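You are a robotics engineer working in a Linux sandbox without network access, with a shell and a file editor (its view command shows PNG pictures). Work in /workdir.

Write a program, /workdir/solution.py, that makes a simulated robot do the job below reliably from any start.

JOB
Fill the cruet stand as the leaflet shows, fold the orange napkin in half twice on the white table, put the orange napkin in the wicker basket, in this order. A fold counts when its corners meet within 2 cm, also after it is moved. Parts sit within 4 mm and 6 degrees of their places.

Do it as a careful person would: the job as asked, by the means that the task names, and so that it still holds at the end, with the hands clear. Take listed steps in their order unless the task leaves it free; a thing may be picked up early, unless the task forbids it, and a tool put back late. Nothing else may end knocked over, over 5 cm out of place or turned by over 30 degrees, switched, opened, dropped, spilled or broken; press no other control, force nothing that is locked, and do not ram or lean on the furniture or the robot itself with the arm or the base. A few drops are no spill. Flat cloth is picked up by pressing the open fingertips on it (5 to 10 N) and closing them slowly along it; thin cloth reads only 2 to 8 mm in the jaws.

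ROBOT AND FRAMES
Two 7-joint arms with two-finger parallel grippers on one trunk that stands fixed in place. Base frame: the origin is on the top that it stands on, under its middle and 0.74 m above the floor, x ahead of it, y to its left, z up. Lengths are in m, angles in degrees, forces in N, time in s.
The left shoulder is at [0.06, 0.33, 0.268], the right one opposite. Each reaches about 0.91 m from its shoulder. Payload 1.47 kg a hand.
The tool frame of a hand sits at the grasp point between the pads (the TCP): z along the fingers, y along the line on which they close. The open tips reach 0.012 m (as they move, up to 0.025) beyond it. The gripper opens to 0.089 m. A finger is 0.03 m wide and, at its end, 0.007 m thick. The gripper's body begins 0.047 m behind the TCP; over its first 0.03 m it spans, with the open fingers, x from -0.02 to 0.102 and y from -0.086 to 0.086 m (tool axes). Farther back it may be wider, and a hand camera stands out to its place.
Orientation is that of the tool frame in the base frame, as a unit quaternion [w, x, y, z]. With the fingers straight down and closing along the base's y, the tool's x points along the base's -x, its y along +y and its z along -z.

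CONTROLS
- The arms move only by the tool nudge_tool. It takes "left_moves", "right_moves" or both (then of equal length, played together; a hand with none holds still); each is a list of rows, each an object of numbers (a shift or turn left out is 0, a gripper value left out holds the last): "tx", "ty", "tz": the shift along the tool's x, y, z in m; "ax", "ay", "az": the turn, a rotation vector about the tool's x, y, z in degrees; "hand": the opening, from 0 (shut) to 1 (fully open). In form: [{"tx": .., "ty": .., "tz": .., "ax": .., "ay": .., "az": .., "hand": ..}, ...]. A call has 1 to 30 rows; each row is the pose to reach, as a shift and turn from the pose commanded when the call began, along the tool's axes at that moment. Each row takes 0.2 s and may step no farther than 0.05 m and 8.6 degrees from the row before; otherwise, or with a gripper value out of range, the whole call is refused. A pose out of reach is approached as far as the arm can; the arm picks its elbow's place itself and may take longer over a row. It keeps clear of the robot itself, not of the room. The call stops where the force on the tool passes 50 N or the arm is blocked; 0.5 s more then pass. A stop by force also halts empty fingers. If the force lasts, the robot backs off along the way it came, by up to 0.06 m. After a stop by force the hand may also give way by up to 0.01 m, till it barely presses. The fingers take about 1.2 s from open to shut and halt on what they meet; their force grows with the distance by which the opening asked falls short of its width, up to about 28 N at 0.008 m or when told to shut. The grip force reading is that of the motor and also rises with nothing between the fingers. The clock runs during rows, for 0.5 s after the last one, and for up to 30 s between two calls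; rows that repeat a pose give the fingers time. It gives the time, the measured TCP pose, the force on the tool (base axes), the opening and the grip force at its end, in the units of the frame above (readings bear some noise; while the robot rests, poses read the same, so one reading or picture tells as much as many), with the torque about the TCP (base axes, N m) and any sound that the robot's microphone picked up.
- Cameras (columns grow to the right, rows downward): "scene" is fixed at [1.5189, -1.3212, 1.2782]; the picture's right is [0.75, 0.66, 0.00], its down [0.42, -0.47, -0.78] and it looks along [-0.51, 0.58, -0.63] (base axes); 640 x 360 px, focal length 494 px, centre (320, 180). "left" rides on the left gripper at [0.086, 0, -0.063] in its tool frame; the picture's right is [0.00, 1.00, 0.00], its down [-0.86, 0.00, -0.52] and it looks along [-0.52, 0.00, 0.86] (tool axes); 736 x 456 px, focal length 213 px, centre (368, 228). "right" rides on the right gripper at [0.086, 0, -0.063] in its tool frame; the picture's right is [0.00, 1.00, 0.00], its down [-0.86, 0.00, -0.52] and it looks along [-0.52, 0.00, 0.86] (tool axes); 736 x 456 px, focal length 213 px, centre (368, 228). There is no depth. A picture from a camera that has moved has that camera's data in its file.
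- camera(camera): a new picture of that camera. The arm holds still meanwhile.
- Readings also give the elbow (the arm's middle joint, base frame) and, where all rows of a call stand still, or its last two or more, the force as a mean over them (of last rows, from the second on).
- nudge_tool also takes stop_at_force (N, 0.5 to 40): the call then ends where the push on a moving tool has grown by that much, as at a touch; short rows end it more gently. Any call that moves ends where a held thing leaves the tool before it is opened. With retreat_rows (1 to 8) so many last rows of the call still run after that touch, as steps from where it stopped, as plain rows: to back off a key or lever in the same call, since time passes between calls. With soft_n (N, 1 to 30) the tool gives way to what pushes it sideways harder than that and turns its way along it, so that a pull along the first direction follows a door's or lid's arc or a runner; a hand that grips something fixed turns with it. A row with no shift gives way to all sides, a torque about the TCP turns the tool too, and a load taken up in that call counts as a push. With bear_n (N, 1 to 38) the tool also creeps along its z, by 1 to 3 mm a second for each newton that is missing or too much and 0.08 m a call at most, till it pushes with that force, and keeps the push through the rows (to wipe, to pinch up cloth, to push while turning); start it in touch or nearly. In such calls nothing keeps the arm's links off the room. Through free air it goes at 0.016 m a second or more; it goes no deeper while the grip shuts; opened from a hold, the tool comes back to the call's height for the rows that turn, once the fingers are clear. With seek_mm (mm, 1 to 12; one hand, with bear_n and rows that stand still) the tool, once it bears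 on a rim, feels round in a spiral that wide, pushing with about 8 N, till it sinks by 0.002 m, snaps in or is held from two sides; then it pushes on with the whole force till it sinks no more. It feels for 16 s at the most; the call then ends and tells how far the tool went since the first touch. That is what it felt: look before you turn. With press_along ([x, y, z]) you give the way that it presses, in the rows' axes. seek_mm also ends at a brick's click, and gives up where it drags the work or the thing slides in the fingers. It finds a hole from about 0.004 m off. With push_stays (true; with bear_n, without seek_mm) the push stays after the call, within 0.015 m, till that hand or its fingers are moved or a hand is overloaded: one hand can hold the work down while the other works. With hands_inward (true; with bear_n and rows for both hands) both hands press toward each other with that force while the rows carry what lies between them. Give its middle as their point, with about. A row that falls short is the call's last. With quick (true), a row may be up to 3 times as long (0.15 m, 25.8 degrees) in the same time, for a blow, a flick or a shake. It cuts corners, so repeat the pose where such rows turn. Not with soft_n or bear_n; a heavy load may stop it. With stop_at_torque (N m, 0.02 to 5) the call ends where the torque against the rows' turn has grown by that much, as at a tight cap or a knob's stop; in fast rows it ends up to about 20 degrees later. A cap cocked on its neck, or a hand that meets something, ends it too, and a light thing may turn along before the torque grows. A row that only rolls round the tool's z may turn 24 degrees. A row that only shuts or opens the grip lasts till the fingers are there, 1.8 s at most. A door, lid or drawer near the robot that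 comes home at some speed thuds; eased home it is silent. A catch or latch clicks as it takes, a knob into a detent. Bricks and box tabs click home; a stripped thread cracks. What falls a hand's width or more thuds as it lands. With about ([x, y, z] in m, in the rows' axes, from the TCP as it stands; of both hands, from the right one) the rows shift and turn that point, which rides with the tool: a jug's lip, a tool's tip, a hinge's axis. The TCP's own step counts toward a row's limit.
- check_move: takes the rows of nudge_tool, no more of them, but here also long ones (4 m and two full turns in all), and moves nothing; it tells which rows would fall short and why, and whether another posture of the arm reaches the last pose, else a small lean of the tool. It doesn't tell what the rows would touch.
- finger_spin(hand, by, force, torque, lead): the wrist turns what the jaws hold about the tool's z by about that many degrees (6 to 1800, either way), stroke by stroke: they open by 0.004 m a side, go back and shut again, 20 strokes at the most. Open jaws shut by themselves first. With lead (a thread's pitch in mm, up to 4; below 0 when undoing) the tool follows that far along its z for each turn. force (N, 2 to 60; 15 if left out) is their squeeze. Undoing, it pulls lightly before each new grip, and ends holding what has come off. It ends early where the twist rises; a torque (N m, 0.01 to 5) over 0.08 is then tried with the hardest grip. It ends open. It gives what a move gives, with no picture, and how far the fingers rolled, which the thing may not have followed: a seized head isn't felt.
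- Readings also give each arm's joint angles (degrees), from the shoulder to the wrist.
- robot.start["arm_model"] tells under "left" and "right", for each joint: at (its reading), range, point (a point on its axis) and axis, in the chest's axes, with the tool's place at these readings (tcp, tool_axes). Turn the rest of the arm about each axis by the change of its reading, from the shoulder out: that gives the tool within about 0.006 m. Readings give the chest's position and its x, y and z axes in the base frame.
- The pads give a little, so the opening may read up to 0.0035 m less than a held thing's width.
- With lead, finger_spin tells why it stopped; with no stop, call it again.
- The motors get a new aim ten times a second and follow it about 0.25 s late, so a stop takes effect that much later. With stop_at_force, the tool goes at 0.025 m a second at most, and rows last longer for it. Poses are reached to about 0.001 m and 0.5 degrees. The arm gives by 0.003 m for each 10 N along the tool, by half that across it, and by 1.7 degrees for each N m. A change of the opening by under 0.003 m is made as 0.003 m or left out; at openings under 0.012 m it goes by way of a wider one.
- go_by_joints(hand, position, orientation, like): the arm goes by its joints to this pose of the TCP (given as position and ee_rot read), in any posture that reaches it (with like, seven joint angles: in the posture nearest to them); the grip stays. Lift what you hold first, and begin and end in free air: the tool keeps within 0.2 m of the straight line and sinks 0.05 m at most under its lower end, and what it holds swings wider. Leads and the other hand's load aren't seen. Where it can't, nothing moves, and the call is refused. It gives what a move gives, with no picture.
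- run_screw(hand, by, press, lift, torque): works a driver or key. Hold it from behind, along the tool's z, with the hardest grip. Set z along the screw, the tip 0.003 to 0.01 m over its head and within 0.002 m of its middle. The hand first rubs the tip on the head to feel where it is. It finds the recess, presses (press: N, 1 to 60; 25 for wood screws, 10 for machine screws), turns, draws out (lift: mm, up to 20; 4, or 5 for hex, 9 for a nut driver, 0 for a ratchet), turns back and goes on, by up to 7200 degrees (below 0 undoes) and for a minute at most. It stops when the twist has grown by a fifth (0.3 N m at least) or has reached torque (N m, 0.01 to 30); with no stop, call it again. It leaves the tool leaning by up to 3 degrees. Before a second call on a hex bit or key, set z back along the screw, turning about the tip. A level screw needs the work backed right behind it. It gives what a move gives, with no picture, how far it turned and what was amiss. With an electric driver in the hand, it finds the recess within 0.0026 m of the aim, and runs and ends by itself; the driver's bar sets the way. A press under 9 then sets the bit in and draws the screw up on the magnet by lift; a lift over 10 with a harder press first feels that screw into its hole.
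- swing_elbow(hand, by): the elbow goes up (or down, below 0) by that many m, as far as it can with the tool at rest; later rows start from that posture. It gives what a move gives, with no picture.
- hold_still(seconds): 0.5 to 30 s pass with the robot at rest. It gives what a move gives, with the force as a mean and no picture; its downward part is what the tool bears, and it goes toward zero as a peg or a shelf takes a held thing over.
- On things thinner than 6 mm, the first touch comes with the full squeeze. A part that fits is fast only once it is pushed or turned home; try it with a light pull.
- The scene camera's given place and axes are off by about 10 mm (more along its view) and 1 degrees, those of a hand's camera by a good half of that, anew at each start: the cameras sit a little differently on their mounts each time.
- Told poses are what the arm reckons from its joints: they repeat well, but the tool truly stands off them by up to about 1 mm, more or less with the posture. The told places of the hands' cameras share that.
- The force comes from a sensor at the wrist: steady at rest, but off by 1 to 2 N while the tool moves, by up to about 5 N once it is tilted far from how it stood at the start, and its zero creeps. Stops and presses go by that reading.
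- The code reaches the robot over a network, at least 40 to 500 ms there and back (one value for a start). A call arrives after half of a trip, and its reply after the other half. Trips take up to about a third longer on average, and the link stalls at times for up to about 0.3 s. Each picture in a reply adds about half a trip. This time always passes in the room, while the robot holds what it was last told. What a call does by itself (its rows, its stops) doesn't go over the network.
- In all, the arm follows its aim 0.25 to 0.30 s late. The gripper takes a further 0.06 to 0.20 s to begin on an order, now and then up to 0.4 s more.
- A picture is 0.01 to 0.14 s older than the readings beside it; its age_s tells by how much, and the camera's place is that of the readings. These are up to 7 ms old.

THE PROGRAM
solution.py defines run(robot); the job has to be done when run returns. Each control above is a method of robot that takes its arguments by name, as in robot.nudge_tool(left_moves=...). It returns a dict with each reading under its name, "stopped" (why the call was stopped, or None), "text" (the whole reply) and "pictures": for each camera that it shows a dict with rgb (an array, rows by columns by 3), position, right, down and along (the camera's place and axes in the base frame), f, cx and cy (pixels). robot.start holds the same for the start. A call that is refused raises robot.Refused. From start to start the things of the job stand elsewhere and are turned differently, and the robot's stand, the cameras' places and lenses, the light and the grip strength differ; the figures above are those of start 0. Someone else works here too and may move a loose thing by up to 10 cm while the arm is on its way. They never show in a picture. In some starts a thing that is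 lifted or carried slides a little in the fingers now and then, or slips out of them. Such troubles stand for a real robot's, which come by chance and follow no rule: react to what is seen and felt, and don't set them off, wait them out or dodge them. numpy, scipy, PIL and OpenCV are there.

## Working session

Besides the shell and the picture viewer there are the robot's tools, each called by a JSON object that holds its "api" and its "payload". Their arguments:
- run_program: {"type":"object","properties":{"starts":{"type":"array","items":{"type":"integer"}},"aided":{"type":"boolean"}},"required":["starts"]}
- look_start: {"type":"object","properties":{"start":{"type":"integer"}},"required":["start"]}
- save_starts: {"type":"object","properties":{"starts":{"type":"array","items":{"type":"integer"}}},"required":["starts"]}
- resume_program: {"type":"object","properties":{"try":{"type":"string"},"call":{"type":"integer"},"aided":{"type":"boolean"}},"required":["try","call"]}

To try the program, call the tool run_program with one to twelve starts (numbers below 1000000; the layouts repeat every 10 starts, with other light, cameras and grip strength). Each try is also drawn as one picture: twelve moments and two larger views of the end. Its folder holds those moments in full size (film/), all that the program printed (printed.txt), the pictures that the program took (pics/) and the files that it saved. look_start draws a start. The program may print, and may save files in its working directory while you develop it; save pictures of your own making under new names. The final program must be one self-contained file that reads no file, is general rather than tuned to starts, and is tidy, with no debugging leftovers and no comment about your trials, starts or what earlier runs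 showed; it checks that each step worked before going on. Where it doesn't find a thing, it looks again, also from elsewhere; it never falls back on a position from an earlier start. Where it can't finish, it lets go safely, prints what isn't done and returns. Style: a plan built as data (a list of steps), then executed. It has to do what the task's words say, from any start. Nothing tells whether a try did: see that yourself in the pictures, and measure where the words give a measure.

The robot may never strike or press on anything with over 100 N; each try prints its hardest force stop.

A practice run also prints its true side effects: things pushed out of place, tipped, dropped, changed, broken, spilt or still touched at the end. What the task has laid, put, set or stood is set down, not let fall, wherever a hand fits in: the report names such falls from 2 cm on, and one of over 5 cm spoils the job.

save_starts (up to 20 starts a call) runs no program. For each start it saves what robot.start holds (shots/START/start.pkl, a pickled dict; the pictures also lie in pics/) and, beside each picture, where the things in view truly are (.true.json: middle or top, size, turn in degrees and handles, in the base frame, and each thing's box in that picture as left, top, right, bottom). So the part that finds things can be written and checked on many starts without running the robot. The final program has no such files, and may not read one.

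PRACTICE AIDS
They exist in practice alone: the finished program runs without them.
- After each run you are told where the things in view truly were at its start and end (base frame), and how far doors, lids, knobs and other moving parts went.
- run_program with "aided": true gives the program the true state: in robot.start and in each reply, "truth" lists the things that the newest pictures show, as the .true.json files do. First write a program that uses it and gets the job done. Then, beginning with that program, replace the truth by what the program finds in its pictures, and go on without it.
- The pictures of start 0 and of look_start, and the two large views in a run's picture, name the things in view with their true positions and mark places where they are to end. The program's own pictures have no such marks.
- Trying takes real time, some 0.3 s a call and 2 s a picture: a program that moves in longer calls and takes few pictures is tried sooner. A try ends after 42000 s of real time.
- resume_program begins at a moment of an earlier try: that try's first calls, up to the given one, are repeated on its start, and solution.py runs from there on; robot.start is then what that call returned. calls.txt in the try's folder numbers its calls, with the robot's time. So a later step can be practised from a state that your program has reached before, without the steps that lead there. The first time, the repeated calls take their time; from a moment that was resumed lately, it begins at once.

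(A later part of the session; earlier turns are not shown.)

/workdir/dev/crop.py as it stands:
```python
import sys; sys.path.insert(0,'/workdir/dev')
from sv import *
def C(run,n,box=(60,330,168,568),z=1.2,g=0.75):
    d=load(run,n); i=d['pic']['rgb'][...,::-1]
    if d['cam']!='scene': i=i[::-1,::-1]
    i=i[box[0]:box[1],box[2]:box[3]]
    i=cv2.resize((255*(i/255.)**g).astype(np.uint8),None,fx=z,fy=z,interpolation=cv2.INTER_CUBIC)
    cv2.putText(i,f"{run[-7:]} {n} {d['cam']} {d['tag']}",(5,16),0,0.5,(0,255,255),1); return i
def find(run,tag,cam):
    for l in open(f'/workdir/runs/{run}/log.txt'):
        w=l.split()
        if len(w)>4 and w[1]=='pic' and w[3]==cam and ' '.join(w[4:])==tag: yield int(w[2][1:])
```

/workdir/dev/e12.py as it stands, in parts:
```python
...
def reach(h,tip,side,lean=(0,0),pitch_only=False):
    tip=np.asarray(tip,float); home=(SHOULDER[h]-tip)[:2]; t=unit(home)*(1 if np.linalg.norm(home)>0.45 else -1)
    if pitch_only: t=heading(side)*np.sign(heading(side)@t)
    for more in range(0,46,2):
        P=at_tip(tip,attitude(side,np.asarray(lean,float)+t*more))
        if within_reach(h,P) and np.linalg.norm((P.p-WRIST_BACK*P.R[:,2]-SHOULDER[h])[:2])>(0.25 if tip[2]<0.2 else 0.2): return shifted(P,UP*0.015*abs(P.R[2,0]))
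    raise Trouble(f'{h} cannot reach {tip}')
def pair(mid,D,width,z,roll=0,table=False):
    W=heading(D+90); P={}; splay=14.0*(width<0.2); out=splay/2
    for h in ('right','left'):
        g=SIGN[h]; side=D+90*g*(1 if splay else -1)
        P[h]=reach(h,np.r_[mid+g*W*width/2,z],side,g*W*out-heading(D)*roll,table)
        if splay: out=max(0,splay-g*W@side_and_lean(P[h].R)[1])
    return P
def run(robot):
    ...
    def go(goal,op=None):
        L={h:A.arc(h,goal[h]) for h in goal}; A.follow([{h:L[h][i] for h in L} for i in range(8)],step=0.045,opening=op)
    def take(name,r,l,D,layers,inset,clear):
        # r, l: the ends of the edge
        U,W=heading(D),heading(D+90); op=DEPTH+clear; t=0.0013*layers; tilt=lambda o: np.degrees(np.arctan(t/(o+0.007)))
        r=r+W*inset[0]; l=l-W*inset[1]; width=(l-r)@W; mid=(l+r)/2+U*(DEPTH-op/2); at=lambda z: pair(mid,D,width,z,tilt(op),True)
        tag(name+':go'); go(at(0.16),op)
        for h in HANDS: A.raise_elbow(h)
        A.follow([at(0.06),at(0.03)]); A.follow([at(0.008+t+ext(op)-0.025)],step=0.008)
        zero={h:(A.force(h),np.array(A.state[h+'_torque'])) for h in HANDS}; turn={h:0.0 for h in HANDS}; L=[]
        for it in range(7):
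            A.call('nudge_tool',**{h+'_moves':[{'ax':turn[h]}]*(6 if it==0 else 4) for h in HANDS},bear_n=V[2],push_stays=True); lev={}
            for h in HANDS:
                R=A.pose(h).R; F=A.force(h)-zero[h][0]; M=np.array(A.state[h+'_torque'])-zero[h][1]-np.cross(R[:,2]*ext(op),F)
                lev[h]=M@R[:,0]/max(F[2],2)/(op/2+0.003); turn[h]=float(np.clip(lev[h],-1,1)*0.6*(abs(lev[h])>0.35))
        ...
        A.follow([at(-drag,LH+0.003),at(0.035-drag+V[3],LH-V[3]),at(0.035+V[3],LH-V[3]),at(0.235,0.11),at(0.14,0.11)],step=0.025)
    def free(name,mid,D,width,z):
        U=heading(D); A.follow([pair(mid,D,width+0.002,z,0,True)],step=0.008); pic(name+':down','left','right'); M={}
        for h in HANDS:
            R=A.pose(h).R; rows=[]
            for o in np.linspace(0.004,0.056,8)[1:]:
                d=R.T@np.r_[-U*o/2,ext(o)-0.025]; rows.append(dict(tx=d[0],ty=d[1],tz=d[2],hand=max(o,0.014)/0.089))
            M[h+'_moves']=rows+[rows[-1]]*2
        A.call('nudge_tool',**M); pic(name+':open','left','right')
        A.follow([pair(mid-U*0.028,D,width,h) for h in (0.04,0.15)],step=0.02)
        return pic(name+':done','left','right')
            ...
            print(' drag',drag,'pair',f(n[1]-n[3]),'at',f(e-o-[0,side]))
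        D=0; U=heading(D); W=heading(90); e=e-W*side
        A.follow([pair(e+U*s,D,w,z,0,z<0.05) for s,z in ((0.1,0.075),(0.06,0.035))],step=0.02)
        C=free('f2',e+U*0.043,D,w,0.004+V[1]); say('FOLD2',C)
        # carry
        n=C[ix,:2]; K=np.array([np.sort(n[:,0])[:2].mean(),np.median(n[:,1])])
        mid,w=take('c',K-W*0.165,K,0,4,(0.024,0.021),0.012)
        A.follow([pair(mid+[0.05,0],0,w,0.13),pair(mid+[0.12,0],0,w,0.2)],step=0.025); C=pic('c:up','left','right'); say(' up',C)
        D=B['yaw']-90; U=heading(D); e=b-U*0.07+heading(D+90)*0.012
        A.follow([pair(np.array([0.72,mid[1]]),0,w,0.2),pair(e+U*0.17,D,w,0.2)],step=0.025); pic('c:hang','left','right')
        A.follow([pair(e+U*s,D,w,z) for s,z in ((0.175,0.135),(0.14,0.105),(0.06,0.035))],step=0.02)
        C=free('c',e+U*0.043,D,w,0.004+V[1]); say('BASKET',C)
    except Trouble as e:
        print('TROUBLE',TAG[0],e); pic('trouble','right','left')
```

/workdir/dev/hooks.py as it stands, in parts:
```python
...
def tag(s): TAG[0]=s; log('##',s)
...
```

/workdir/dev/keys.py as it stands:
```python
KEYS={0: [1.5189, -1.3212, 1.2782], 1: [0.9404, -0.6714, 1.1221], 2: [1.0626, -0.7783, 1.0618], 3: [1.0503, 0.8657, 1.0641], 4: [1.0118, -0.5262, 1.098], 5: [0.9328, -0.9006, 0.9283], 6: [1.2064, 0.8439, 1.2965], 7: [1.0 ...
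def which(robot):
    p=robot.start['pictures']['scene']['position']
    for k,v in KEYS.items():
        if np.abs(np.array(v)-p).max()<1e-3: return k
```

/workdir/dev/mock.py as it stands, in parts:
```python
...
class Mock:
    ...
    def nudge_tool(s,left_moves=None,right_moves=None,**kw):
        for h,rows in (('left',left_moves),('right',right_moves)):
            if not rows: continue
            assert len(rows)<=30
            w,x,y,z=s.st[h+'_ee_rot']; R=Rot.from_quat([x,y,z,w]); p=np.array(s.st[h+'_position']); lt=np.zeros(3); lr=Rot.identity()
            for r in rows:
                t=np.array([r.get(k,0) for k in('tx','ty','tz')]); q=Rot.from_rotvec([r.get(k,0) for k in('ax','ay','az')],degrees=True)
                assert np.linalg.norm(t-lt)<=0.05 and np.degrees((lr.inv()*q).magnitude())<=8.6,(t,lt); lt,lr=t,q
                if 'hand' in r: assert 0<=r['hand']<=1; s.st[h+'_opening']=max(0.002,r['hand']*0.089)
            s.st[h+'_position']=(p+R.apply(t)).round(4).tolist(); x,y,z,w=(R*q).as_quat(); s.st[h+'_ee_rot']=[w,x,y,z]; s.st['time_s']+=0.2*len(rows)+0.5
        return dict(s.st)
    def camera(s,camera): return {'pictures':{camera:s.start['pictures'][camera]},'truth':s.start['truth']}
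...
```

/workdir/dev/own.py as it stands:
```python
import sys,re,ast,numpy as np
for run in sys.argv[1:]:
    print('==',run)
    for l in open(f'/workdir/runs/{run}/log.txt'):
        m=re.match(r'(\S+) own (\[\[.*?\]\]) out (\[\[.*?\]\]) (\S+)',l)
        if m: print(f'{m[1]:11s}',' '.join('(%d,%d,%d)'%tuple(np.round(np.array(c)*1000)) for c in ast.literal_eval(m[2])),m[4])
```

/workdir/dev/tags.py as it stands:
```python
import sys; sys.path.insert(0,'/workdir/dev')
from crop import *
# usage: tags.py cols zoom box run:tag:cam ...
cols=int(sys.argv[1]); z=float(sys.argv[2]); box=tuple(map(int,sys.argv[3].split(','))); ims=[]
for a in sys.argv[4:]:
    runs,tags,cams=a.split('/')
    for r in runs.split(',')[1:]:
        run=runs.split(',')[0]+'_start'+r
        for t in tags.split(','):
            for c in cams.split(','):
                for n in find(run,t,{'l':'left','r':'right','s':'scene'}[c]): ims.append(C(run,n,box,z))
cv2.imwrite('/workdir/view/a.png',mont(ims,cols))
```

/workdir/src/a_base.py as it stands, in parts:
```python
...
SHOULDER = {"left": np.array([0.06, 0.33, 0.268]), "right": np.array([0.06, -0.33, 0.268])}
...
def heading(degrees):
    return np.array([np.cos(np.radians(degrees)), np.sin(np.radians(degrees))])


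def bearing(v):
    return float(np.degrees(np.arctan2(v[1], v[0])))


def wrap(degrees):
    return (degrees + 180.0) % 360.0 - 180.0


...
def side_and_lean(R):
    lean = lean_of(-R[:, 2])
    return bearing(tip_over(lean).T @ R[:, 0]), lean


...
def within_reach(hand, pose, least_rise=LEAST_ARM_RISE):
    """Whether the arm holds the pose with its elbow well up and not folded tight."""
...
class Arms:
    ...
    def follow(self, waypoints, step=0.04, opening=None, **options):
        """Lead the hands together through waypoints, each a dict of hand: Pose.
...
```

```bash
cd /workdir && python - <<'E'
s=open('dev/e12.py').read()
s=s.replace("if within_reach(h,P) and","if within_reach(h,P,15 if tip[0]>0.6 else 20) and")
s=s.replace("def free(name,mid,D,width,z):\n        U=heading(D); A.follow([pair(mid,D,width+0.002,z,0,True)],step=0.008)","def free(name,mid,D,width,z,wide=0.056):\n        U=heading(D); A.follow([pair(mid,D,width+0.002,z,0,name!='c')],step=0.008)")
s=s.replace("np.linspace(0.004,0.056,8)[1:]","np.linspace(0.004,wide,8)[1:]").replace("pair(mid-U*0.028,D,width,h)","pair(mid-U*wide/2,D,width,h)")
s=s.replace("e=b-U*0.07+heading(D+90)*0.012","e=b-U*0.078").replace("pair(e+U*0.17,D,w,0.2)","pair(e+U*0.16,D,w,0.2)").replace("((0.175,0.135),(0.14,0.105),(0.06,0.035))","((0.165,0.14),(0.135,0.105),(0.06,0.035))")
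s=s.replace("free('c',e+U*0.043,D,w,0.004+V[1])","free('c',e+U*0.043,D,w,0.004+V[1],0.032)")
s=s.replace("tag(name+':go'); go(at(0.16),op)","tag(name+':go'); go({'right':at(0.16)['right']},op) if name=='f2' else None; go(at(0.16),op)")
open('dev/e12.py','w').write(s)
s=open('dev/mock.py').read()
s=s.replace("s.st['time_s']+=0.2*len(rows)+0.5","""s.st['time_s']+=0.2*len(rows)+0.5
            import solution as S; P=np.array(s.st[h+'_position']); sd=S.side_and_lean((R*q).as_matrix())[0]; s.st[h+'_joint angles']=s.st[h+'_joint angles'][:6]+[S.wrap(sd-S.bearing(P-S.SHOULDER[h]))*(1 if h=='left' else -1)]""")
open('dev/mock.py','w').write(s)
E
cat src/a_base.py dev/keys.py dev/hooks.py dev/e12.py > solution.py; time python dev/mock12.py
```

```text
0 [] {'c:down r-stand': 9}
1 [] {'c:down r-stand': 5}
2 [] {'c:down r-stand': 3}
3 [] {}
4 [] {'c:down r-stand': 3}
5 [] {}
6 [] {'c:down r-stand': 3}
7 [] {'c:down r-stand': 4}
8 [] {}
9 [] {}
real	0m21.360s
user	0m21.047s
sys	0m0.356s
```

{"api": "run_program", "payload": {"starts": [0,1,2,3,4,5,6,7,8,9,10,12], "aided": true}}

```text
start 0: the program ran to its end; ended at 95 s after 61 calls; force stops 0; side effects: basket napkin is still touched; picture: runs/014_start0/film.png
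truly, at the start (base frame, m): cruet stand middle [0.485, -0.145, 0.082], turned 90.0 degrees; table oil bottle middle [0.676, -0.338, 0.068], turned 81.0 degrees; green sauce bottle middle [0.765, -0.353, 0.068], turned 81.0 degrees; table vinegar bottle middle [0.587, -0.323, 0.068], turned 81.0 degrees; table salt shaker middle [0.629, -0.406, 0.037], turned 81.0 degrees; table pepper shaker middle [0.767, -0.429, 0.037], turned 81.0 degrees; table paprika shaker middle [0.56, -0.394, 0.037], turned 81.0 degrees; toothpick holder middle [0.698, -0.418, 0.037], turned 81.0 degrees; orange napkin middle [0.663, 0.375, 0.0], its own corners [[0.838, 0.196, 0.001], [0.839, 0.54, 0.001], [0.497, 0.547, 0.001], [0.496, 0.203, 0.001]], 100% lying open; white table top [0.39, -0.025, 0.0], turned 90.0 degrees; wicker basket inside top [0.7, 0.006, 0.004], turned 94.0 degrees; cruet leaflet middle [0.229, -0.368, 0.133], turned 86.0 degrees
truly, at the end (base frame, m): cruet stand middle [0.485, -0.145, 0.082], turned 90.0 degrees; table oil bottle middle [0.676, -0.338, 0.068], turned 81.0 degrees; green sauce bottle middle [0.765, -0.353, 0.068], turned 81.0 degrees; table vinegar bottle middle [0.587, -0.323, 0.068], turned 81.0 degrees; table salt shaker middle [0.629, -0.406, 0.037], turned 81.0 degrees; table pepper shaker middle [0.767, -0.429, 0.037], turned 81.0 degrees; table paprika shaker middle [0.56, -0.394, 0.037], turned 81.0 degrees; toothpick holder middle [0.698, -0.418, 0.037], turned 81.0 degrees; orange napkin middle [0.406, 0.153, 0.147], its own corners [[0.393, 0.234, 0.287], [0.34, 0.211, 0.001], [0.35, 0.167, 0.001], [0.401, 0.218, 0.286]], 10% lying open; white table top [0.39, -0.025, 0.0], turned 90.0 degrees; wicker basket inside top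 [0.7, 0.006, 0.004], turned 94.0 degrees; wicker basket middle [0.7, 0.006, 0.019], turned 94.0 degrees
truly, parts that move: burger press plunger slides from 0 (shut) to 85 (open) mm: -0 at the start, -0 to -0 on the way, -0 at the end; salad spinner basket turns from 0 (shut) to 360 (open) degrees: -0 at the start, -0 to -0 on the way, -0 at the end; salad spinner lid turns from 0 (shut) to 105 (open) degrees: -0 at the start, -0 to -0 on the way, -0 at the end; salad spinner crank turns from 0 (shut) to 360 (open) degrees: -0 at the start, -0 to -0 on the way, -0 at the end
(0.046, 0.003, 6, 0.02)
f1 it 2 rolls [1.1, 1.1] o [0.0028, 0.0024] [0.0024, 0.0024]
 low (3,-10) 0.7 342
FOLD1 R (36,5) L (31,-2) z 19
 moved (-7,-1) (4,0)
f2 it 4 rolls [1.6, 0.5] o [0.004, 0.0028] [0.004, 0.002]
TROUBLE f2:hang the right hand fell short of its goal

start 1: the program ran to its end; ended at 116 s after 64 calls; force stops 0; side effects: basket napkin is still touched; picture: runs/014_start1/film.png
truly, at the start (base frame, m): cruet stand middle [0.485, -0.045, 0.082], turned 90.0 degrees; table oil bottle middle [0.684, -0.261, 0.068], turned 88.0 degrees; green sauce bottle middle [0.774, -0.265, 0.068], turned 88.0 degrees; table vinegar bottle middle [0.594, -0.257, 0.068], turned 88.0 degrees; table salt shaker middle [0.646, -0.334, 0.037], turned 88.0 degrees; table pepper shaker middle [0.785, -0.34, 0.037], turned 88.0 degrees; table paprika shaker middle [0.576, -0.331, 0.037], turned 88.0 degrees; toothpick holder middle [0.716, -0.337, 0.037], turned 88.0 degrees; orange napkin middle [0.612, 0.437, 0.0], its own corners [[0.8, 0.272, 0.001], [0.774, 0.615, 0.001], [0.433, 0.595, 0.001], [0.459, 0.252, 0.001]], 100% lying open; white table top [0.39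, 0.075, 0.0], turned 90.0 degrees; wicker basket inside top [0.693, 0.087, 0.004], turned 91.0 degrees; cruet leaflet middle [0.27, -0.297, 0.133], turned 90.0 degrees
truly, at the end (base frame, m): cruet stand middle [0.485, -0.045, 0.082], turned 90.0 degrees; table oil bottle middle [0.684, -0.261, 0.068], turned 88.0 degrees; green sauce bottle middle [0.774, -0.265, 0.068], turned 88.0 degrees; table vinegar bottle middle [0.594, -0.257, 0.068], turned 88.0 degrees; table salt shaker middle [0.646, -0.334, 0.037], turned 88.0 degrees; table pepper shaker middle [0.785, -0.34, 0.037], turned 88.0 degrees; table paprika shaker middle [0.576, -0.331, 0.037], turned 88.0 degrees; toothpick holder middle [0.716, -0.337, 0.037], turned 88.0 degrees; orange napkin middle [0.378, 0.217, 0.159], its own corners [[0.383, 0.299, 0.294], [0.337, 0.282, 0.001], [0.372, 0.284, 0.002], [0.382, 0.282, 0.294]], 9% lying open; white table top [0.39, 0.075, 0.0], turned 90.0 degrees; wicker basket inside top [0.693, 0.087, 0.004], turned 91.0 degrees; wicker basket middle [0.693, 0.087, 0.019], turned 91.0 degrees
truly, parts that move: burger press plunger slides from 0 (shut) to 85 (open) mm: -0 at the start, -0 to -0 on the way, -0 at the end; salad spinner basket turns from 0 (shut) to 360 (open) degrees: -0 at the start, -0 to -0 on the way, -0 at the end; salad spinner lid turns from 0 (shut) to 105 (open) degrees: -0 at the start, -0 to -0 on the way, -0 at the end
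(0.046, 0.008, 6, 0.02)
f1 it 3 rolls [1.0, 1.1] o [0.0038, 0.0063] [0.0021, 0.0021]
 low (-9,-12) 0.3 343
FOLD1 R (34,3) L (28,-5) z 19
 moved (-8,0) (4,0)
f2 it 4 rolls [1.5, 0.8] o [0.0032, 0.0109] [0.0032, 0.0109]
TROUBLE f2:hang the right hand fell short of its goal

start 2: the program ran to its end; ended at 111 s after 60 calls; force stops 0; side effects: salad spinner lid is still touched; basket napkin is still touched; picture: runs/014_start2/film.png
truly, at the start (base frame, m): cruet stand middle [0.485, -0.249, 0.082], turned 91.0 degrees; table oil bottle middle [0.639, -0.441, 0.068], turned 93.0 degrees; green sauce bottle middle [0.729, -0.436, 0.068], turned 93.0 degrees; table vinegar bottle middle [0.549, -0.446, 0.068], turned 93.0 degrees; table salt shaker middle [0.608, -0.518, 0.037], turned 93.0 degrees; table pepper shaker middle [0.748, -0.51, 0.037], turned 93.0 degrees; table paprika shaker middle [0.538, -0.521, 0.037], turned 93.0 degrees; toothpick holder middle [0.678, -0.514, 0.037], turned 93.0 degrees; orange napkin middle [0.619, 0.246, 0.0], its own corners [[0.805, 0.078, 0.001], [0.784, 0.421, 0.001], [0.442, 0.407, 0.001], [0.463, 0.064, 0.001]], 100% lying open; white table top [0.39, -0.125, 0.0], turned 90.0 degrees; wicker basket inside top [0.699, -0.117, 0.004], turned 88.0 degrees; cruet leaflet middle [0.239, -0.46, 0.133], turned 93.0 degrees; wicker basket middle [0.699, -0.117, 0.019], turned 88.0 degrees
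truly, at the end (base frame, m): cruet stand middle [0.485, -0.249, 0.082], turned 91.0 degrees; table oil bottle middle [0.639, -0.441, 0.068], turned 93.0 degrees; green sauce bottle middle [0.729, -0.436, 0.068], turned 93.0 degrees; table vinegar bottle middle [0.549, -0.446, 0.068], turned 93.0 degrees; table salt shaker middle [0.608, -0.518, 0.037], turned 93.0 degrees; table pepper shaker middle [0.748, -0.51, 0.037], turned 93.0 degrees; table paprika shaker middle [0.538, -0.521, 0.037], turned 93.0 degrees; toothpick holder middle [0.678, -0.514, 0.037], turned 93.0 degrees; orange napkin middle [0.357, 0.143, 0.184], its own corners [[0.337, 0.233, 0.32], [0.344, 0.214, 0.01], [0.353, 0.185, 0.014], [0.342, 0.214, 0.322]], 7% lying open; white table top [0.39, -0.125, 0.0], turned 90.0 degrees; wicker basket inside top [0.699, -0.117, 0.004], turned 88.0 degrees; burger press plunger middle [0.49, 0.62, 0.302], slid to -0.0 (shut 0.0, open 0.085)
truly, parts that move: burger press plunger slides from 0 (shut) to 85 (open) mm: -0 at the start, -0 to -0 on the way, -0 at the end; salad spinner basket turns from 0 (shut) to 360 (open) degrees: -0 at the start, -0 to -0 on the way, -0 at the end; salad spinner lid turns from 0 (shut) to 105 (open) degrees: -0 at the start, -0 to -0 on the way, -0 at the end
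(0.046, 0.003, 6, 0.04)
f1 it 6 rolls [1.1, 1.1] o [0.0055, 0.0024] [0.0019, 0.0024]
 low (-1,-10) 0.0 342
FOLD1 R (30,4) L (15,-5) z 19
 moved (-7,0) (5,1)
f2 it 5 rolls [1.2, 1.1] o [0.0041, 0.0103] [0.0041, 0.0103]
TROUBLE f2:pinched stopped in row 16 (left hand): the arm was blocked (upper arm on something outside); the commanded pose is now the measured one

start 3: the program ran to its end; ended at 97 s after 59 calls; force stops 0; side effects: basket napkin is still touched; picture: runs/014_start3/film.png
truly, at the start (base frame, m): cruet stand middle [0.466, 0.052, 0.082], turned 91.0 degrees; table oil bottle middle [0.665, -0.168, 0.068], turned 87.0 degrees; green sauce bottle middle [0.755, -0.174, 0.068], turned 87.0 degrees; table vinegar bottle middle [0.575, -0.163, 0.068], turned 87.0 degrees; table salt shaker middle [0.626, -0.241, 0.037], turned 87.0 degrees; table pepper shaker middle [0.766, -0.249, 0.037], turned 87.0 degrees; table paprika shaker middle [0.556, -0.237, 0.037], turned 87.0 degrees; toothpick holder middle [0.696, -0.245, 0.037], turned 87.0 degrees; orange napkin middle [0.645, 0.561, 0.0], its own corners [[0.838, 0.402, 0.001], [0.802, 0.743, 0.001], [0.461, 0.714, 0.001], [0.497, 0.372, 0.001]], 100% lying open; white table top [0.39, 0.175, 0.0], turned 90.0 degrees; wicker basket inside top [0.71, 0.126, 0.004], turned 93.0 degrees
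truly, at the end (base frame, m): cruet stand middle [0.466, 0.052, 0.082], turned 91.0 degrees; table oil bottle middle [0.665, -0.168, 0.068], turned 87.0 degrees; green sauce bottle middle [0.755, -0.174, 0.068], turned 87.0 degrees; table vinegar bottle middle [0.575, -0.163, 0.068], turned 87.0 degrees; table salt shaker middle [0.626, -0.241, 0.037], turned 87.0 degrees; table pepper shaker middle [0.766, -0.249, 0.037], turned 87.0 degrees; table paprika shaker middle [0.556, -0.237, 0.037], turned 87.0 degrees; toothpick holder middle [0.696, -0.245, 0.037], turned 87.0 degrees; orange napkin middle [0.396, 0.336, 0.073], its own corners [[0.317, 0.275, 0.154], [0.3, 0.445, 0.001], [0.303, 0.44, 0.002], [0.342, 0.27, 0.172]], 29% lying open; white table top [0.39, 0.175, 0.0], turned 90.0 degrees; wicker basket inside top [0.71, 0.126, 0.004], turned 93.0 degrees; wicker basket middle [0.71, 0.126, 0.019], turned 93.0 degrees
truly, parts that move: burger press plunger slides from 0 (shut) to 85 (open) mm: -0 at the start, -0 to -0 on the way, -0 at the end; salad spinner basket turns from 0 (shut) to 360 (open) degrees: -0 at the start, -0 to -0 on the way, -0 at the end; salad spinner lid turns from 0 (shut) to 105 (open) degrees: -0 at the start, -0 to -0 on the way, -0 at the end; salad spinner crank turns from 0 (shut) to 360 (open) degrees: -0 at the start, -0 to -0 on the way, -0 at the end
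(0.046, 0.008, 6, 0.04)
f1 it 2 rolls [1.1, 1.1] o [0.0031, 0.0023] [0.0023, 0.002]
 low (5,-21) 1.8 342
FOLD1 R (37,3) L (19,-4) z 21
 moved (-7,-1) (8,0)
f2 it 6 rolls [1.6, 0.7] o [0.0097, 0.0082] [0.0094, 0.0082]
TROUBLE f2:pinched the right hand fell short of its goal

start 4: the program ran to its end; ended at 92 s after 61 calls; force stops 0; side effects: basket napkin is still touched; picture: runs/014_start4/film.png
truly, at the start (base frame, m): cruet stand middle [0.485, 0.005, 0.082], turned 90.0 degrees; table oil bottle middle [0.636, -0.18, 0.068], turned 98.0 degrees; green sauce bottle middle [0.725, -0.168, 0.068], turned 98.0 degrees; table vinegar bottle middle [0.547, -0.192, 0.068], turned 98.0 degrees; table salt shaker middle [0.611, -0.259, 0.037], turned 98.0 degrees; table pepper shaker middle [0.75, -0.241, 0.037], turned 98.0 degrees; table paprika shaker middle [0.542, -0.269, 0.037], turned 98.0 degrees; toothpick holder middle [0.68, -0.25, 0.037], turned 98.0 degrees; orange napkin middle [0.647, 0.527, 0.0], its own corners [[0.813, 0.339, 0.001], [0.831, 0.683, 0.001], [0.49, 0.707, 0.001], [0.472, 0.363, 0.001]], 100% lying open; white table top [0.39, 0.125, 0.0], turned 90.0 degrees; wicker basket inside top [0.699, 0.159, 0.004], turned 95.0 degrees; cruet leaflet middle [0.252, -0.215, 0.133], turned 87.0 degrees
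truly, at the end (base frame, m): cruet stand middle [0.485, 0.005, 0.082], turned 90.0 degrees; table oil bottle middle [0.636, -0.18, 0.068], turned 98.0 degrees; green sauce bottle middle [0.725, -0.168, 0.068], turned 98.0 degrees; table vinegar bottle middle [0.547, -0.192, 0.068], turned 98.0 degrees; table salt shaker middle [0.611, -0.259, 0.037], turned 98.0 degrees; table pepper shaker middle [0.75, -0.241, 0.037], turned 98.0 degrees; table paprika shaker middle [0.542, -0.269, 0.037], turned 98.0 degrees; toothpick holder middle [0.68, -0.25, 0.037], turned 98.0 degrees; orange napkin middle [0.362, 0.267, 0.164], its own corners [[0.35, 0.351, 0.302], [0.342, 0.336, 0.001], [0.339, 0.294, 0.001], [0.359, 0.335, 0.305]], 9% lying open; white table top [0.39, 0.125, 0.0], turned 90.0 degrees; wicker basket inside top [0.699, 0.159, 0.004], turned 95.0 degrees
truly, parts that move: burger press plunger slides from 0 (shut) to 85 (open) mm: -0 at the start, -0 to -0 on the way, -0 at the end; salad spinner basket turns from 0 (shut) to 360 (open) degrees: -0 at the start, -0 to -0 on the way, -0 at the end; salad spinner lid turns from 0 (shut) to 105 (open) degrees: -0 at the start, -0 to -0 on the way, -0 at the end
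(0.046, 0.003, 8, 0.02)
f1 it 2 rolls [1.2, 0.6] o [0.0045, 0.002] [0.002, 0.002]
 low (6,-15) 0.8 342
FOLD1 R (41,3) L (24,-4) z 19
 moved (-6,0) (10,0)
f2 it 4 rolls [1.7, 0.7] o [0.004, 0.0032] [0.004, 0.002]
TROUBLE f2:hang the right hand fell short of its goal

start 5: the program ran to its end; ended at 109 s after 65 calls; force stops 0; side effects: basket napkin is still touched; picture: runs/014_start5/film.png
truly, at the start (base frame, m): cruet stand middle [0.485, -0.095, 0.082], turned 90.0 degrees; table oil bottle middle [0.651, -0.292, 0.068], turned 80.0 degrees; green sauce bottle middle [0.739, -0.307, 0.068], turned 80.0 degrees; table vinegar bottle middle [0.562, -0.276, 0.068], turned 80.0 degrees; table salt shaker middle [0.603, -0.36, 0.037], turned 80.0 degrees; table pepper shaker middle [0.741, -0.384, 0.037], turned 80.0 degrees; table paprika shaker middle [0.534, -0.348, 0.037], turned 80.0 degrees; toothpick holder middle [0.672, -0.372, 0.037], turned 80.0 degrees; orange napkin middle [0.665, 0.389, 0.0], its own corners [[0.834, 0.204, 0.001], [0.846, 0.547, 0.001], [0.505, 0.567, 0.001], [0.492, 0.223, 0.001]], 100% lying open; white table top [0.39, 0.025, 0.0], turned 90.0 degrees; wicker basket inside top [0.706, -0.007, 0.004], turned 98.0 degrees; cruet leaflet middle [0.249, -0.325, 0.133], turned 100.0 degrees
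truly, at the end (base frame, m): cruet stand middle [0.485, -0.095, 0.082], turned 90.0 degrees; table oil bottle middle [0.651, -0.292, 0.068], turned 80.0 degrees; green sauce bottle middle [0.739, -0.307, 0.068], turned 80.0 degrees; table vinegar bottle middle [0.562, -0.276, 0.068], turned 80.0 degrees; table salt shaker middle [0.603, -0.36, 0.037], turned 80.0 degrees; table pepper shaker middle [0.741, -0.384, 0.037], turned 80.0 degrees; table paprika shaker middle [0.534, -0.348, 0.037], turned 80.0 degrees; toothpick holder middle [0.672, -0.372, 0.037], turned 80.0 degrees; orange napkin middle [0.386, 0.151, 0.15], its own corners [[0.399, 0.241, 0.281], [0.338, 0.22, 0.001], [0.353, 0.208, 0.001], [0.398, 0.23, 0.284]], 11% lying open; white table top [0.39, 0.025, 0.0], turned 90.0 degrees; wicker basket inside top [0.706, -0.007, 0.004], turned 98.0 degrees; wicker basket middle [0.706, -0.007, 0.019], turned 98.0 degrees
truly, parts that move: burger press plunger slides from 0 (shut) to 85 (open) mm: -0 at the start, -0 to -0 on the way, -0 at the end; salad spinner basket turns from 0 (shut) to 360 (open) degrees: -0 at the start, -0 to -0 on the way, -0 at the end; salad spinner lid turns from 0 (shut) to 105 (open) degrees: -0 at the start, -0 to -0 on the way, -0 at the end; salad spinner crank turns from 0 (shut) to 360 (open) degrees: -0 at the start, -0 to -0 on the way, -0 at the end
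(0.046, 0.015, 6, 0.02)
f1 it 2 rolls [1.0, 1.1] o [0.0024, 0.0029] [0.0024, 0.0024]
 low (14,-10) -0.2 341
FOLD1 R (29,2) L (5,-3) z 17
 moved (-7,-1) (3,1)
f2 it 6 rolls [1.6, 0.7] o [0.004, 0.0112] [0.004, 0.0108]
TROUBLE f2:hang the right hand fell short of its goal

start 6: the program ran to its end; ended at 115 s after 62 calls; force stops 0; side effects: basket napkin is still touched; picture: runs/014_start6/film.png
truly, at the start (base frame, m): cruet stand middle [0.485, -0.145, 0.082], turned 90.0 degrees; table oil bottle middle [0.662, -0.338, 0.068], turned 80.0 degrees; green sauce bottle middle [0.75, -0.353, 0.068], turned 80.0 degrees; table vinegar bottle middle [0.573, -0.323, 0.068], turned 80.0 degrees; table salt shaker middle [0.615, -0.406, 0.037], turned 80.0 degrees; table pepper shaker middle [0.753, -0.429, 0.037], turned 80.0 degrees; table paprika shaker middle [0.546, -0.395, 0.037], turned 80.0 degrees; toothpick holder middle [0.684, -0.418, 0.037], turned 80.0 degrees; orange napkin middle [0.582, 0.348, 0.0], its own corners [[0.793, 0.213, 0.001], [0.716, 0.548, 0.001], [0.381, 0.478, 0.001], [0.458, 0.143, 0.001]], 100% lying open; white table top [0.39, -0.025, 0.0], turned 90.0 degrees; wicker basket inside top [0.693, -0.042, 0.004], turned 92.0 degrees; cruet leaflet middle [0.254, -0.394, 0.133], turned 90.0 degrees
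truly, at the end (base frame, m): cruet stand middle [0.485, -0.145, 0.082], turned 90.0 degrees; table oil bottle middle [0.662, -0.338, 0.068], turned 80.0 degrees; green sauce bottle middle [0.75, -0.353, 0.068], turned 80.0 degrees; table vinegar bottle middle [0.573, -0.323, 0.068], turned 80.0 degrees; table salt shaker middle [0.615, -0.406, 0.037], turned 80.0 degrees; table pepper shaker middle [0.753, -0.429, 0.037], turned 80.0 degrees; table paprika shaker middle [0.546, -0.395, 0.037], turned 80.0 degrees; toothpick holder middle [0.684, -0.418, 0.037], turned 80.0 degrees; orange napkin middle [0.396, 0.138, 0.152], its own corners [[0.395, 0.234, 0.282], [0.339, 0.193, 0.001], [0.369, 0.176, 0.001], [0.399, 0.218, 0.287]], 11% lying open; white table top [0.39, -0.025, 0.0], turned 90.0 degrees; wicker basket inside top [0.693, -0.042, 0.004], turned 92.0 degrees; wicker basket middle [0.693, -0.042, 0.019], turned 92.0 degrees
truly, parts that move: burger press plunger slides from 0 (shut) to 85 (open) mm: -0 at the start, -0 to -0 on the way, -0 at the end; salad spinner basket turns from 0 (shut) to 360 (open) degrees: -0 at the start, -0 to -0 on the way, -0 at the end; salad spinner lid turns from 0 (shut) to 105 (open) degrees: -0 at the start, -0 to -0 on the way, -0 at the end; salad spinner crank turns from 0 (shut) to 360 (open) degrees: -0 at the start, -0 to -0 on the way, -0 at the end
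(0.04, 0.003, 6, 0.02)
f1 it 2 rolls [1.2, 1.2] o [0.0024, 0.0035] [0.002, 0.002]
 low (14,-10) 0.0 341
FOLD1 R (38,3) L (17,-4) z 19
 moved (-8,0) (7,2)
f2 it 4 rolls [1.6, 0.9] o [0.0053, 0.0035] [0.0053, 0.002]
TROUBLE f2:hang the right hand fell short of its goal

start 7: the program ran to its end; ended at 97 s after 59 calls; force stops 0; side effects: basket napkin is still touched; picture: runs/014_start7/film.png
truly, at the start (base frame, m): cruet stand middle [0.485, -0.145, 0.082], turned 90.0 degrees; table oil bottle middle [0.654, -0.334, 0.068], turned 94.0 degrees; green sauce bottle middle [0.744, -0.328, 0.068], turned 94.0 degrees; table vinegar bottle middle [0.565, -0.341, 0.068], turned 94.0 degrees; table salt shaker middle [0.625, -0.412, 0.037], turned 94.0 degrees; table pepper shaker middle [0.764, -0.402, 0.037], turned 94.0 degrees; table paprika shaker middle [0.555, -0.416, 0.037], turned 94.0 degrees; toothpick holder middle [0.694, -0.407, 0.037], turned 94.0 degrees; orange napkin middle [0.653, 0.349, 0.0], its own corners [[0.836, 0.179, 0.001], [0.821, 0.522, 0.001], [0.479, 0.513, 0.001], [0.494, 0.17, 0.001]], 100% lying open; white table top [0.39, -0.025, 0.0], turned 90.0 degrees; wicker basket inside top [0.694, -0.009, 0.004], turned 88.0 degrees
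truly, at the end (base frame, m): cruet stand middle [0.485, -0.145, 0.082], turned 90.0 degrees; table oil bottle middle [0.654, -0.334, 0.068], turned 94.0 degrees; green sauce bottle middle [0.744, -0.328, 0.068], turned 94.0 degrees; table vinegar bottle middle [0.565, -0.341, 0.068], turned 94.0 degrees; table salt shaker middle [0.625, -0.412, 0.037], turned 94.0 degrees; table pepper shaker middle [0.764, -0.402, 0.037], turned 94.0 degrees; table paprika shaker middle [0.555, -0.416, 0.037], turned 94.0 degrees; toothpick holder middle [0.694, -0.407, 0.037], turned 94.0 degrees; orange napkin middle [0.391, 0.116, 0.117], its own corners [[0.433, 0.083, 0.118], [0.419, 0.1, 0.001], [0.369, 0.224, 0.002], [0.396, 0.217, 0.285]], 16% lying open; white table top [0.39, -0.025, 0.0], turned 90.0 degrees; wicker basket inside top [0.694, -0.009, 0.004], turned 88.0 degrees; wicker basket middle [0.694, -0.009, 0.019], turned 88.0 degrees
truly, parts that move: burger press plunger slides from 0 (shut) to 85 (open) mm: -0 at the start, -0 to -0 on the way, -0 at the end; salad spinner basket turns from 0 (shut) to 360 (open) degrees: -0 at the start, -0 to -0 on the way, -0 at the end; salad spinner lid turns from 0 (shut) to 105 (open) degrees: -0 at the start, -0 to -0 on the way, -0 at the end; salad spinner crank turns from 0 (shut) to 360 (open) degrees: -0 at the start, -0 to -0 on the way, -0 at the end
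(0.04, 0.008, 6, 0.04)
f1 it 0 rolls [1.2, 1.3] o [0.0028, 0.002] [0.0024, 0.002]
 low (-2,-11) 0.7 342
FOLD1 R (36,4) L (27,-2) z 19
 moved (-6,-1) (4,0)
f2 it 4 rolls [1.7, 1.0] o [0.0092, 0.0048] [0.0092, 0.0016]
TROUBLE f2:hang the right hand fell short of its goal

start 8: the program ran to its end; ended at 105 s after 53 calls; force stops 0; side effects: basket napkin is still touched; picture: runs/014_start8/film.png
truly, at the start (base frame, m): cruet stand middle [0.472, -0.242, 0.082], turned 89.0 degrees; table oil bottle middle [0.676, -0.435, 0.068], turned 96.0 degrees; green sauce bottle middle [0.765, -0.425, 0.068], turned 96.0 degrees; table vinegar bottle middle [0.586, -0.445, 0.068], turned 96.0 degrees; table salt shaker middle [0.649, -0.514, 0.037], turned 96.0 degrees; table pepper shaker middle [0.788, -0.498, 0.037], turned 96.0 degrees; table paprika shaker middle [0.58, -0.521, 0.037], turned 96.0 degrees; toothpick holder middle [0.719, -0.506, 0.037], turned 96.0 degrees; orange napkin middle [0.638, 0.286, 0.0], its own corners [[0.808, 0.102, 0.001], [0.818, 0.445, 0.001], [0.477, 0.463, 0.001], [0.466, 0.119, 0.001]], 100% lying open; white table top [0.39, -0.125, 0.0], turned 90.0 degrees; wicker basket inside top [0.697, -0.11, 0.004], turned 100.0 degrees; cruet leaflet middle [0.269, -0.472, 0.133], turned 95.0 degrees; wicker basket middle [0.697, -0.11, 0.019], turned 100.0 degrees
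truly, at the end (base frame, m): cruet stand middle [0.472, -0.242, 0.082], turned 89.0 degrees; table oil bottle middle [0.676, -0.435, 0.068], turned 96.0 degrees; green sauce bottle middle [0.765, -0.425, 0.068], turned 96.0 degrees; table vinegar bottle middle [0.586, -0.445, 0.068], turned 96.0 degrees; table salt shaker middle [0.649, -0.514, 0.037], turned 96.0 degrees; table pepper shaker middle [0.788, -0.498, 0.037], turned 96.0 degrees; table paprika shaker middle [0.58, -0.521, 0.037], turned 96.0 degrees; toothpick holder middle [0.719, -0.506, 0.037], turned 96.0 degrees; orange napkin middle [0.357, 0.148, 0.191], its own corners [[0.341, 0.228, 0.328], [0.342, 0.229, 0.022], [0.349, 0.223, 0.028], [0.343, 0.215, 0.33]], 5% lying open; white table top [0.39, -0.125, 0.0], turned 90.0 degrees; wicker basket inside top [0.697, -0.11, 0.004], turned 100.0 degrees; burger press plunger middle [0.49, 0.62, 0.302], slid to -0.0 (shut 0.0, open 0.085)
truly, parts that move: burger press plunger slides from 0 (shut) to 85 (open) mm: -0 at the start, -0 to -0 on the way, -0 at the end; salad spinner basket turns from 0 (shut) to 360 (open) degrees: -0 at the start, -0 to -0 on the way, -0 at the end; salad spinner lid turns from 0 (shut) to 105 (open) degrees: -0 at the start, -0 to -0 on the way, -0 at the end
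(0.052, 0.003, 6, 0.02)
f1 it 1 rolls [1.1, 0.9] o [0.0024, 0.0041] [0.0024, 0.0019]
 low (2,-10) 0.8 341
FOLD1 R (30,5) L (27,-4) z 18
 moved (-8,0) (4,1)
f2 it 3 rolls [1.4, 0.9] o [0.0065, 0.0105] [0.0059, 0.0097]
TROUBLE f2:pinched stopped in row 16 (left hand): the arm was blocked (upper arm on something outside); the commanded pose is now the measured one

start 9: the program ran to its end; ended at 95 s after 58 calls; force stops 0; side effects: basket napkin is still touched; picture: runs/014_start9/film.png
truly, at the start (base frame, m): cruet stand middle [0.464, -0.236, 0.082], turned 92.0 degrees; table oil bottle middle [0.669, -0.44, 0.068], turned 94.0 degrees; green sauce bottle middle [0.759, -0.433, 0.068], turned 94.0 degrees; table vinegar bottle middle [0.579, -0.446, 0.068], turned 94.0 degrees; table salt shaker middle [0.639, -0.517, 0.037], turned 94.0 degrees; table pepper shaker middle [0.779, -0.507, 0.037], turned 94.0 degrees; table paprika shaker middle [0.57, -0.522, 0.037], turned 94.0 degrees; toothpick holder middle [0.709, -0.512, 0.037], turned 94.0 degrees; orange napkin middle [0.611, 0.243, 0.0], its own corners [[0.772, 0.051, 0.001], [0.798, 0.394, 0.001], [0.458, 0.427, 0.001], [0.432, 0.084, 0.001]], 100% lying open; white table top [0.39, -0.125, 0.0], turned 90.0 degrees; wicker basket inside top [0.706, -0.089, 0.004], turned 88.0 degrees; cruet leaflet middle [0.261, -0.465, 0.133], turned 93.0 degrees
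truly, at the end (base frame, m): cruet stand middle [0.464, -0.236, 0.082], turned 92.0 degrees; table oil bottle middle [0.669, -0.44, 0.068], turned 94.0 degrees; green sauce bottle middle [0.759, -0.433, 0.068], turned 94.0 degrees; table vinegar bottle middle [0.579, -0.446, 0.068], turned 94.0 degrees; table salt shaker middle [0.639, -0.517, 0.037], turned 94.0 degrees; table pepper shaker middle [0.779, -0.507, 0.037], turned 94.0 degrees; table paprika shaker middle [0.57, -0.522, 0.037], turned 94.0 degrees; toothpick holder middle [0.709, -0.512, 0.037], turned 94.0 degrees; orange napkin middle [0.354, 0.159, 0.192], its own corners [[0.328, 0.232, 0.308], [0.333, 0.239, 0.031], [0.339, 0.244, 0.033], [0.342, 0.22, 0.335]], 5% lying open; white table top [0.39, -0.125, 0.0], turned 90.0 degrees; wicker basket inside top [0.706, -0.089, 0.004], turned 88.0 degrees; burger press plunger middle [0.49, 0.62, 0.302], slid to -0.0 (shut 0.0, open 0.085)
truly, parts that move: burger press plunger slides from 0 (shut) to 85 (open) mm: -0 at the start, -0 to -0 on the way, -0 at the end; salad spinner basket turns from 0 (shut) to 360 (open) degrees: -0 at the start, -0 to -0 on the way, -0 at the end; salad spinner lid turns from 0 (shut) to 105 (open) degrees: -0 at the start, -0 to -0 on the way, -0 at the end
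(0.052, 0.008, 6, 0.04)
f1 it 4 rolls [0.8, 1.1] o [0.0024, 0.0027] [0.0024, 0.0024]
 low (6,8) -3.0 341
FOLD1 R (26,2) L (24,-4) z 23
 moved (0,0) (-1,0)
f2 it 4 rolls [1.2, 0.8] o [0.0027, 0.0044] [0.0027, 0.004]
TROUBLE f2:pinched stopped in row 16 (left hand): the arm was blocked (upper arm on something outside); the commanded pose is now the measured one

start 10: the program ran to its end; ended at 108 s after 60 calls; force stops 0; side effects: basket napkin is still touched; picture: runs/014_start10/film.png
truly, at the start (base frame, m): cruet stand middle [0.485, -0.145, 0.082], turned 90.0 degrees; table oil bottle middle [0.676, -0.338, 0.068], turned 81.0 degrees; green sauce bottle middle [0.765, -0.353, 0.068], turned 81.0 degrees; table vinegar bottle middle [0.587, -0.323, 0.068], turned 81.0 degrees; table salt shaker middle [0.629, -0.406, 0.037], turned 81.0 degrees; table pepper shaker middle [0.767, -0.429, 0.037], turned 81.0 degrees; table paprika shaker middle [0.56, -0.394, 0.037], turned 81.0 degrees; toothpick holder middle [0.698, -0.418, 0.037], turned 81.0 degrees; orange napkin middle [0.663, 0.375, 0.0], its own corners [[0.838, 0.196, 0.001], [0.839, 0.54, 0.001], [0.497, 0.547, 0.001], [0.496, 0.203, 0.001]], 100% lying open; white table top [0.39, -0.025, 0.0], turned 90.0 degrees; wicker basket inside top [0.7, 0.006, 0.004], turned 94.0 degrees; cruet leaflet middle [0.229, -0.368, 0.133], turned 86.0 degrees; wicker basket middle [0.7, 0.006, 0.019], turned 94.0 degrees
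truly, at the end (base frame, m): cruet stand middle [0.485, -0.145, 0.082], turned 90.0 degrees; table oil bottle middle [0.676, -0.338, 0.068], turned 81.0 degrees; green sauce bottle middle [0.765, -0.353, 0.068], turned 81.0 degrees; table vinegar bottle middle [0.587, -0.323, 0.068], turned 81.0 degrees; table salt shaker middle [0.629, -0.406, 0.037], turned 81.0 degrees; table pepper shaker middle [0.767, -0.429, 0.037], turned 81.0 degrees; table paprika shaker middle [0.56, -0.394, 0.037], turned 81.0 degrees; toothpick holder middle [0.698, -0.418, 0.037], turned 81.0 degrees; orange napkin middle [0.396, 0.143, 0.147], its own corners [[0.394, 0.232, 0.279], [0.338, 0.214, 0.001], [0.356, 0.208, 0.001], [0.402, 0.217, 0.285]], 11% lying open; white table top [0.39, -0.025, 0.0], turned 90.0 degrees; wicker basket inside top [0.7, 0.006, 0.004], turned 94.0 degrees; wicker basket middle [0.7, 0.006, 0.019], turned 94.0 degrees
truly, parts that move: burger press plunger slides from 0 (shut) to 85 (open) mm: -0 at the start, -0 to -0 on the way, -0 at the end; salad spinner basket turns from 0 (shut) to 360 (open) degrees: -0 at the start, -0 to -0 on the way, -0 at the end; salad spinner lid turns from 0 (shut) to 105 (open) degrees: -0 at the start, -0 to -0 on the way, -0 at the end; salad spinner crank turns from 0 (shut) to 360 (open) degrees: -0 at the start, -0 to -0 on the way, -0 at the end
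(0.046, 0.003, 4, 0.01)
f1 it 0 rolls [1.2, 1.1] o [0.002, 0.0025] [0.002, 0.0025]
 low (9,-10) -0.2 341
FOLD1 R (36,2) L (29,-4) z 19
 moved (-8,0) (6,2)
f2 it 4 rolls [1.6, 0.8] o [0.004, 0.012] [0.004, 0.0115]
TROUBLE f2:hang the right hand fell short of its goal

start 12: the program ran to its end; ended at 106 s after 57 calls; force stops 0; side effects: salad spinner lid is still touched; basket napkin is still touched; picture: runs/014_start12/film.png
truly, at the start (base frame, m): cruet stand middle [0.485, -0.249, 0.082], turned 91.0 degrees; table oil bottle middle [0.639, -0.441, 0.068], turned 93.0 degrees; green sauce bottle middle [0.729, -0.436, 0.068], turned 93.0 degrees; table vinegar bottle middle [0.549, -0.446, 0.068], turned 93.0 degrees; table salt shaker middle [0.608, -0.518, 0.037], turned 93.0 degrees; table pepper shaker middle [0.748, -0.51, 0.037], turned 93.0 degrees; table paprika shaker middle [0.538, -0.521, 0.037], turned 93.0 degrees; toothpick holder middle [0.678, -0.514, 0.037], turned 93.0 degrees; orange napkin middle [0.619, 0.246, 0.0], its own corners [[0.805, 0.078, 0.001], [0.784, 0.421, 0.001], [0.442, 0.407, 0.001], [0.463, 0.064, 0.001]], 100% lying open; white table top [0.39, -0.125, 0.0], turned 90.0 degrees; wicker basket inside top [0.699, -0.117, 0.004], turned 88.0 degrees; cruet leaflet middle [0.239, -0.46, 0.133], turned 93.0 degrees
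truly, at the end (base frame, m): cruet stand middle [0.485, -0.249, 0.082], turned 91.0 degrees; table oil bottle middle [0.639, -0.441, 0.068], turned 93.0 degrees; green sauce bottle middle [0.729, -0.436, 0.068], turned 93.0 degrees; table vinegar bottle middle [0.549, -0.446, 0.068], turned 93.0 degrees; table salt shaker middle [0.608, -0.518, 0.037], turned 93.0 degrees; table pepper shaker middle [0.748, -0.51, 0.037], turned 93.0 degrees; table paprika shaker middle [0.538, -0.521, 0.037], turned 93.0 degrees; toothpick holder middle [0.678, -0.514, 0.037], turned 93.0 degrees; orange napkin middle [0.357, 0.147, 0.184], its own corners [[0.333, 0.233, 0.32], [0.344, 0.222, 0.012], [0.343, 0.191, 0.017], [0.342, 0.219, 0.323]], 7% lying open; white table top [0.39, -0.125, 0.0], turned 90.0 degrees; wicker basket inside top [0.699, -0.117, 0.004], turned 88.0 degrees; burger press plunger middle [0.49, 0.62, 0.302], slid to -0.0 (shut 0.0, open 0.085)
truly, parts that move: burger press plunger slides from 0 (shut) to 85 (open) mm: -0 at the start, -0 to -0 on the way, -0 at the end; salad spinner basket turns from 0 (shut) to 360 (open) degrees: -0 at the start, -0 to -0 on the way, -0 at the end; salad spinner lid turns from 0 (shut) to 105 (open) degrees: -0 at the start, -0 to -0 on the way, -0 at the end
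(0.046, 0.008, 8, 0.01)
f1 it 3 rolls [0.7, 0.9] o [0.0027, 0.0025] [0.0025, 0.0025]
 low (6,-8) -0.7 342
FOLD1 R (34,3) L (17,-4) z 18
 moved (-7,0) (4,1)
f2 it 4 rolls [1.9, 0.6] o [0.0045, 0.0105] [0.0045, 0.0105]
TROUBLE f2:pinched stopped in row 16 (left hand): the arm was blocked (upper arm on something outside); the commanded pose is now the measured one
```

```bash
cd /workdir && python dev/tags.py 5 0.8 60,400,130,610 014,0,5/f1:pinched,f1:laid,f1:down,f1:open,f1:done/r 014,0,5/f1:pinched,f1:laid,f1:down,f1:open,f1:done/l; python dev/own.py 014_start0 014_start5; grep -A12 'f2:pinched' runs/014_start0/log.txt | tail -12 | cut -c1-330
```

```text
== 014_start0
sl:done     (663,163,1) (664,501,1) (324,511,1) (323,167,1) 0.004
f1:pinched  (665,160,1) (667,503,1) (370,508,4) (369,171,5) 0.021
f1:laid     (305,61,1) (301,403,1) (440,410,110) (439,76,112) 0.128
f1:down     (299,61,1) (305,403,1) (343,401,5) (348,65,7) 0.023
f1:open     (298,61,1) (305,403,1) (336,401,2) (334,65,2) 0.019
f1:done     (298,60,1) (305,403,1) (336,401,2) (334,65,2) 0.019
f2:pinched  (304,98,8) (305,403,1) (320,400,2) (321,106,8) 0.022
f2:hang     (340,233,325) (352,211,11) (348,156,25) (349,218,325) 0.339
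trouble     (393,234,287) (340,211,1) (350,167,1) (401,218,286) 0.299
== 014_start5
sl:done     (662,211,1) (666,548,1) (327,563,1) (322,219,1) 0.005
f1:pinched  (665,209,1) (666,553,1) (373,559,4) (366,221,3) 0.02
f1:laid     (313,61,1) (314,402,1) (440,408,110) (439,75,111) 0.127
f1:down     (306,60,1) (317,403,1) (357,400,17) (356,63,19) 0.035
f1:open     (306,60,1) (317,403,1) (322,400,2) (335,62,2) 0.017
f1:done     (306,60,1) (317,403,1) (322,400,2) (335,62,2) 0.017
f2:pinched  (311,106,4) (315,398,1) (321,395,2) (327,106,6) 0.027
f2:hang     (350,241,319) (344,222,10) (343,197,15) (349,229,322) 0.343
trouble     (399,241,281) (338,220,1) (353,208,1) (398,230,284) 0.304
52 83.7 nudge_  L5 [0.335, 0.1071, 0.0669] F[0.3, 0.2, 0.1] o0.004 g28.1 J[31.5, -6.5, 9.0, 156.7, -8.2, 24.7, -132.9] R5 [0.4581, 0.1059, 0.0664] F[0.0, 0.2, -0.1] o0.002 g27.8 J[53.8, 37.6, -9.9, 90.9, 13.2, 57.5, 38.9]  
53 86.7 nudge_  L11 [0.335, 0.1645, 0.3475] F[0.3, 0.2, -0.1] o0.004 g27.6 J[31.4, -38.3, 2.6, 133.2, -4.1, 76.3, -146.7] R11 [0.4561, 0.16, 0.3458] F[0.3, -0.1, -0.4] o0.002 g27.8 J[52.7, 36.8, -8.1, 46.4, 10.5, 95.8, 48.2]  
54 90.7 nudge_  L16 [0.3507, 0.2044, 0.3463] F[0.1, -0.2, 0.1] o0.004 g28.0 J[141.6, -95.0, -31.1, 119.8, -57.1, 134.8, -175.3] R16 [0.3506, 0.0813, 0.3462] F[0.2, -0.1, -0.3] o0.002 g27.6 J[67.7, -0.2, -14.8, 99.3, 4.4, 74.9, 141.8]  
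## f2:hang
55 pic v013 left f2:hang
## f2:hang
56 pic v014 right f2:hang
f2:hang own [[0.34, 0.233, 0.325], [0.352, 0.211, 0.011], [0.348, 0.156, 0.025], [0.349, 0.218, 0.325]] out [[0.323, 0.108, 0.254], [0.35, 0.071, 0.32], [0.432, 0.159, 0.045], [0.34, 0.233, 0.325]] 0.339 0.08
57 91.7 nudge_  L1 [0.3496, 0.2041, 0.3474] F[0.0, 0.0, 0.0] o0.004 g27.9 J[141.5, -95.0, -31.0, 119.5, -56.7, 134.7, -175.5] R1 [0.3504, 0.0816, 0.3465] F[-0.1, 0.0, 0.2] o0.002 g27.8 J[67.6, 0.3, -14.8, 98.6, 4.5, 75.7, 142.2]  
58 92.7 hold_s {'seconds': 0.5}  
59 94.7 nudge_  L19 [0.4029, 0.2048, 0.3072] F[0.1, -0.5, -0.6] o0.004 g28.8 J[163.3, -111.3, -17.5, 117.2, -76.3, 155.9, -175.3] R19 [0.4228, 0.0822, 0.2899] F[-0.3, 0.6, 0.2] o0.002 g28.0 J[62.7, 10.2, -17.7, 96.1, 8.7, 69.5, 132.4]  
## trouble
```

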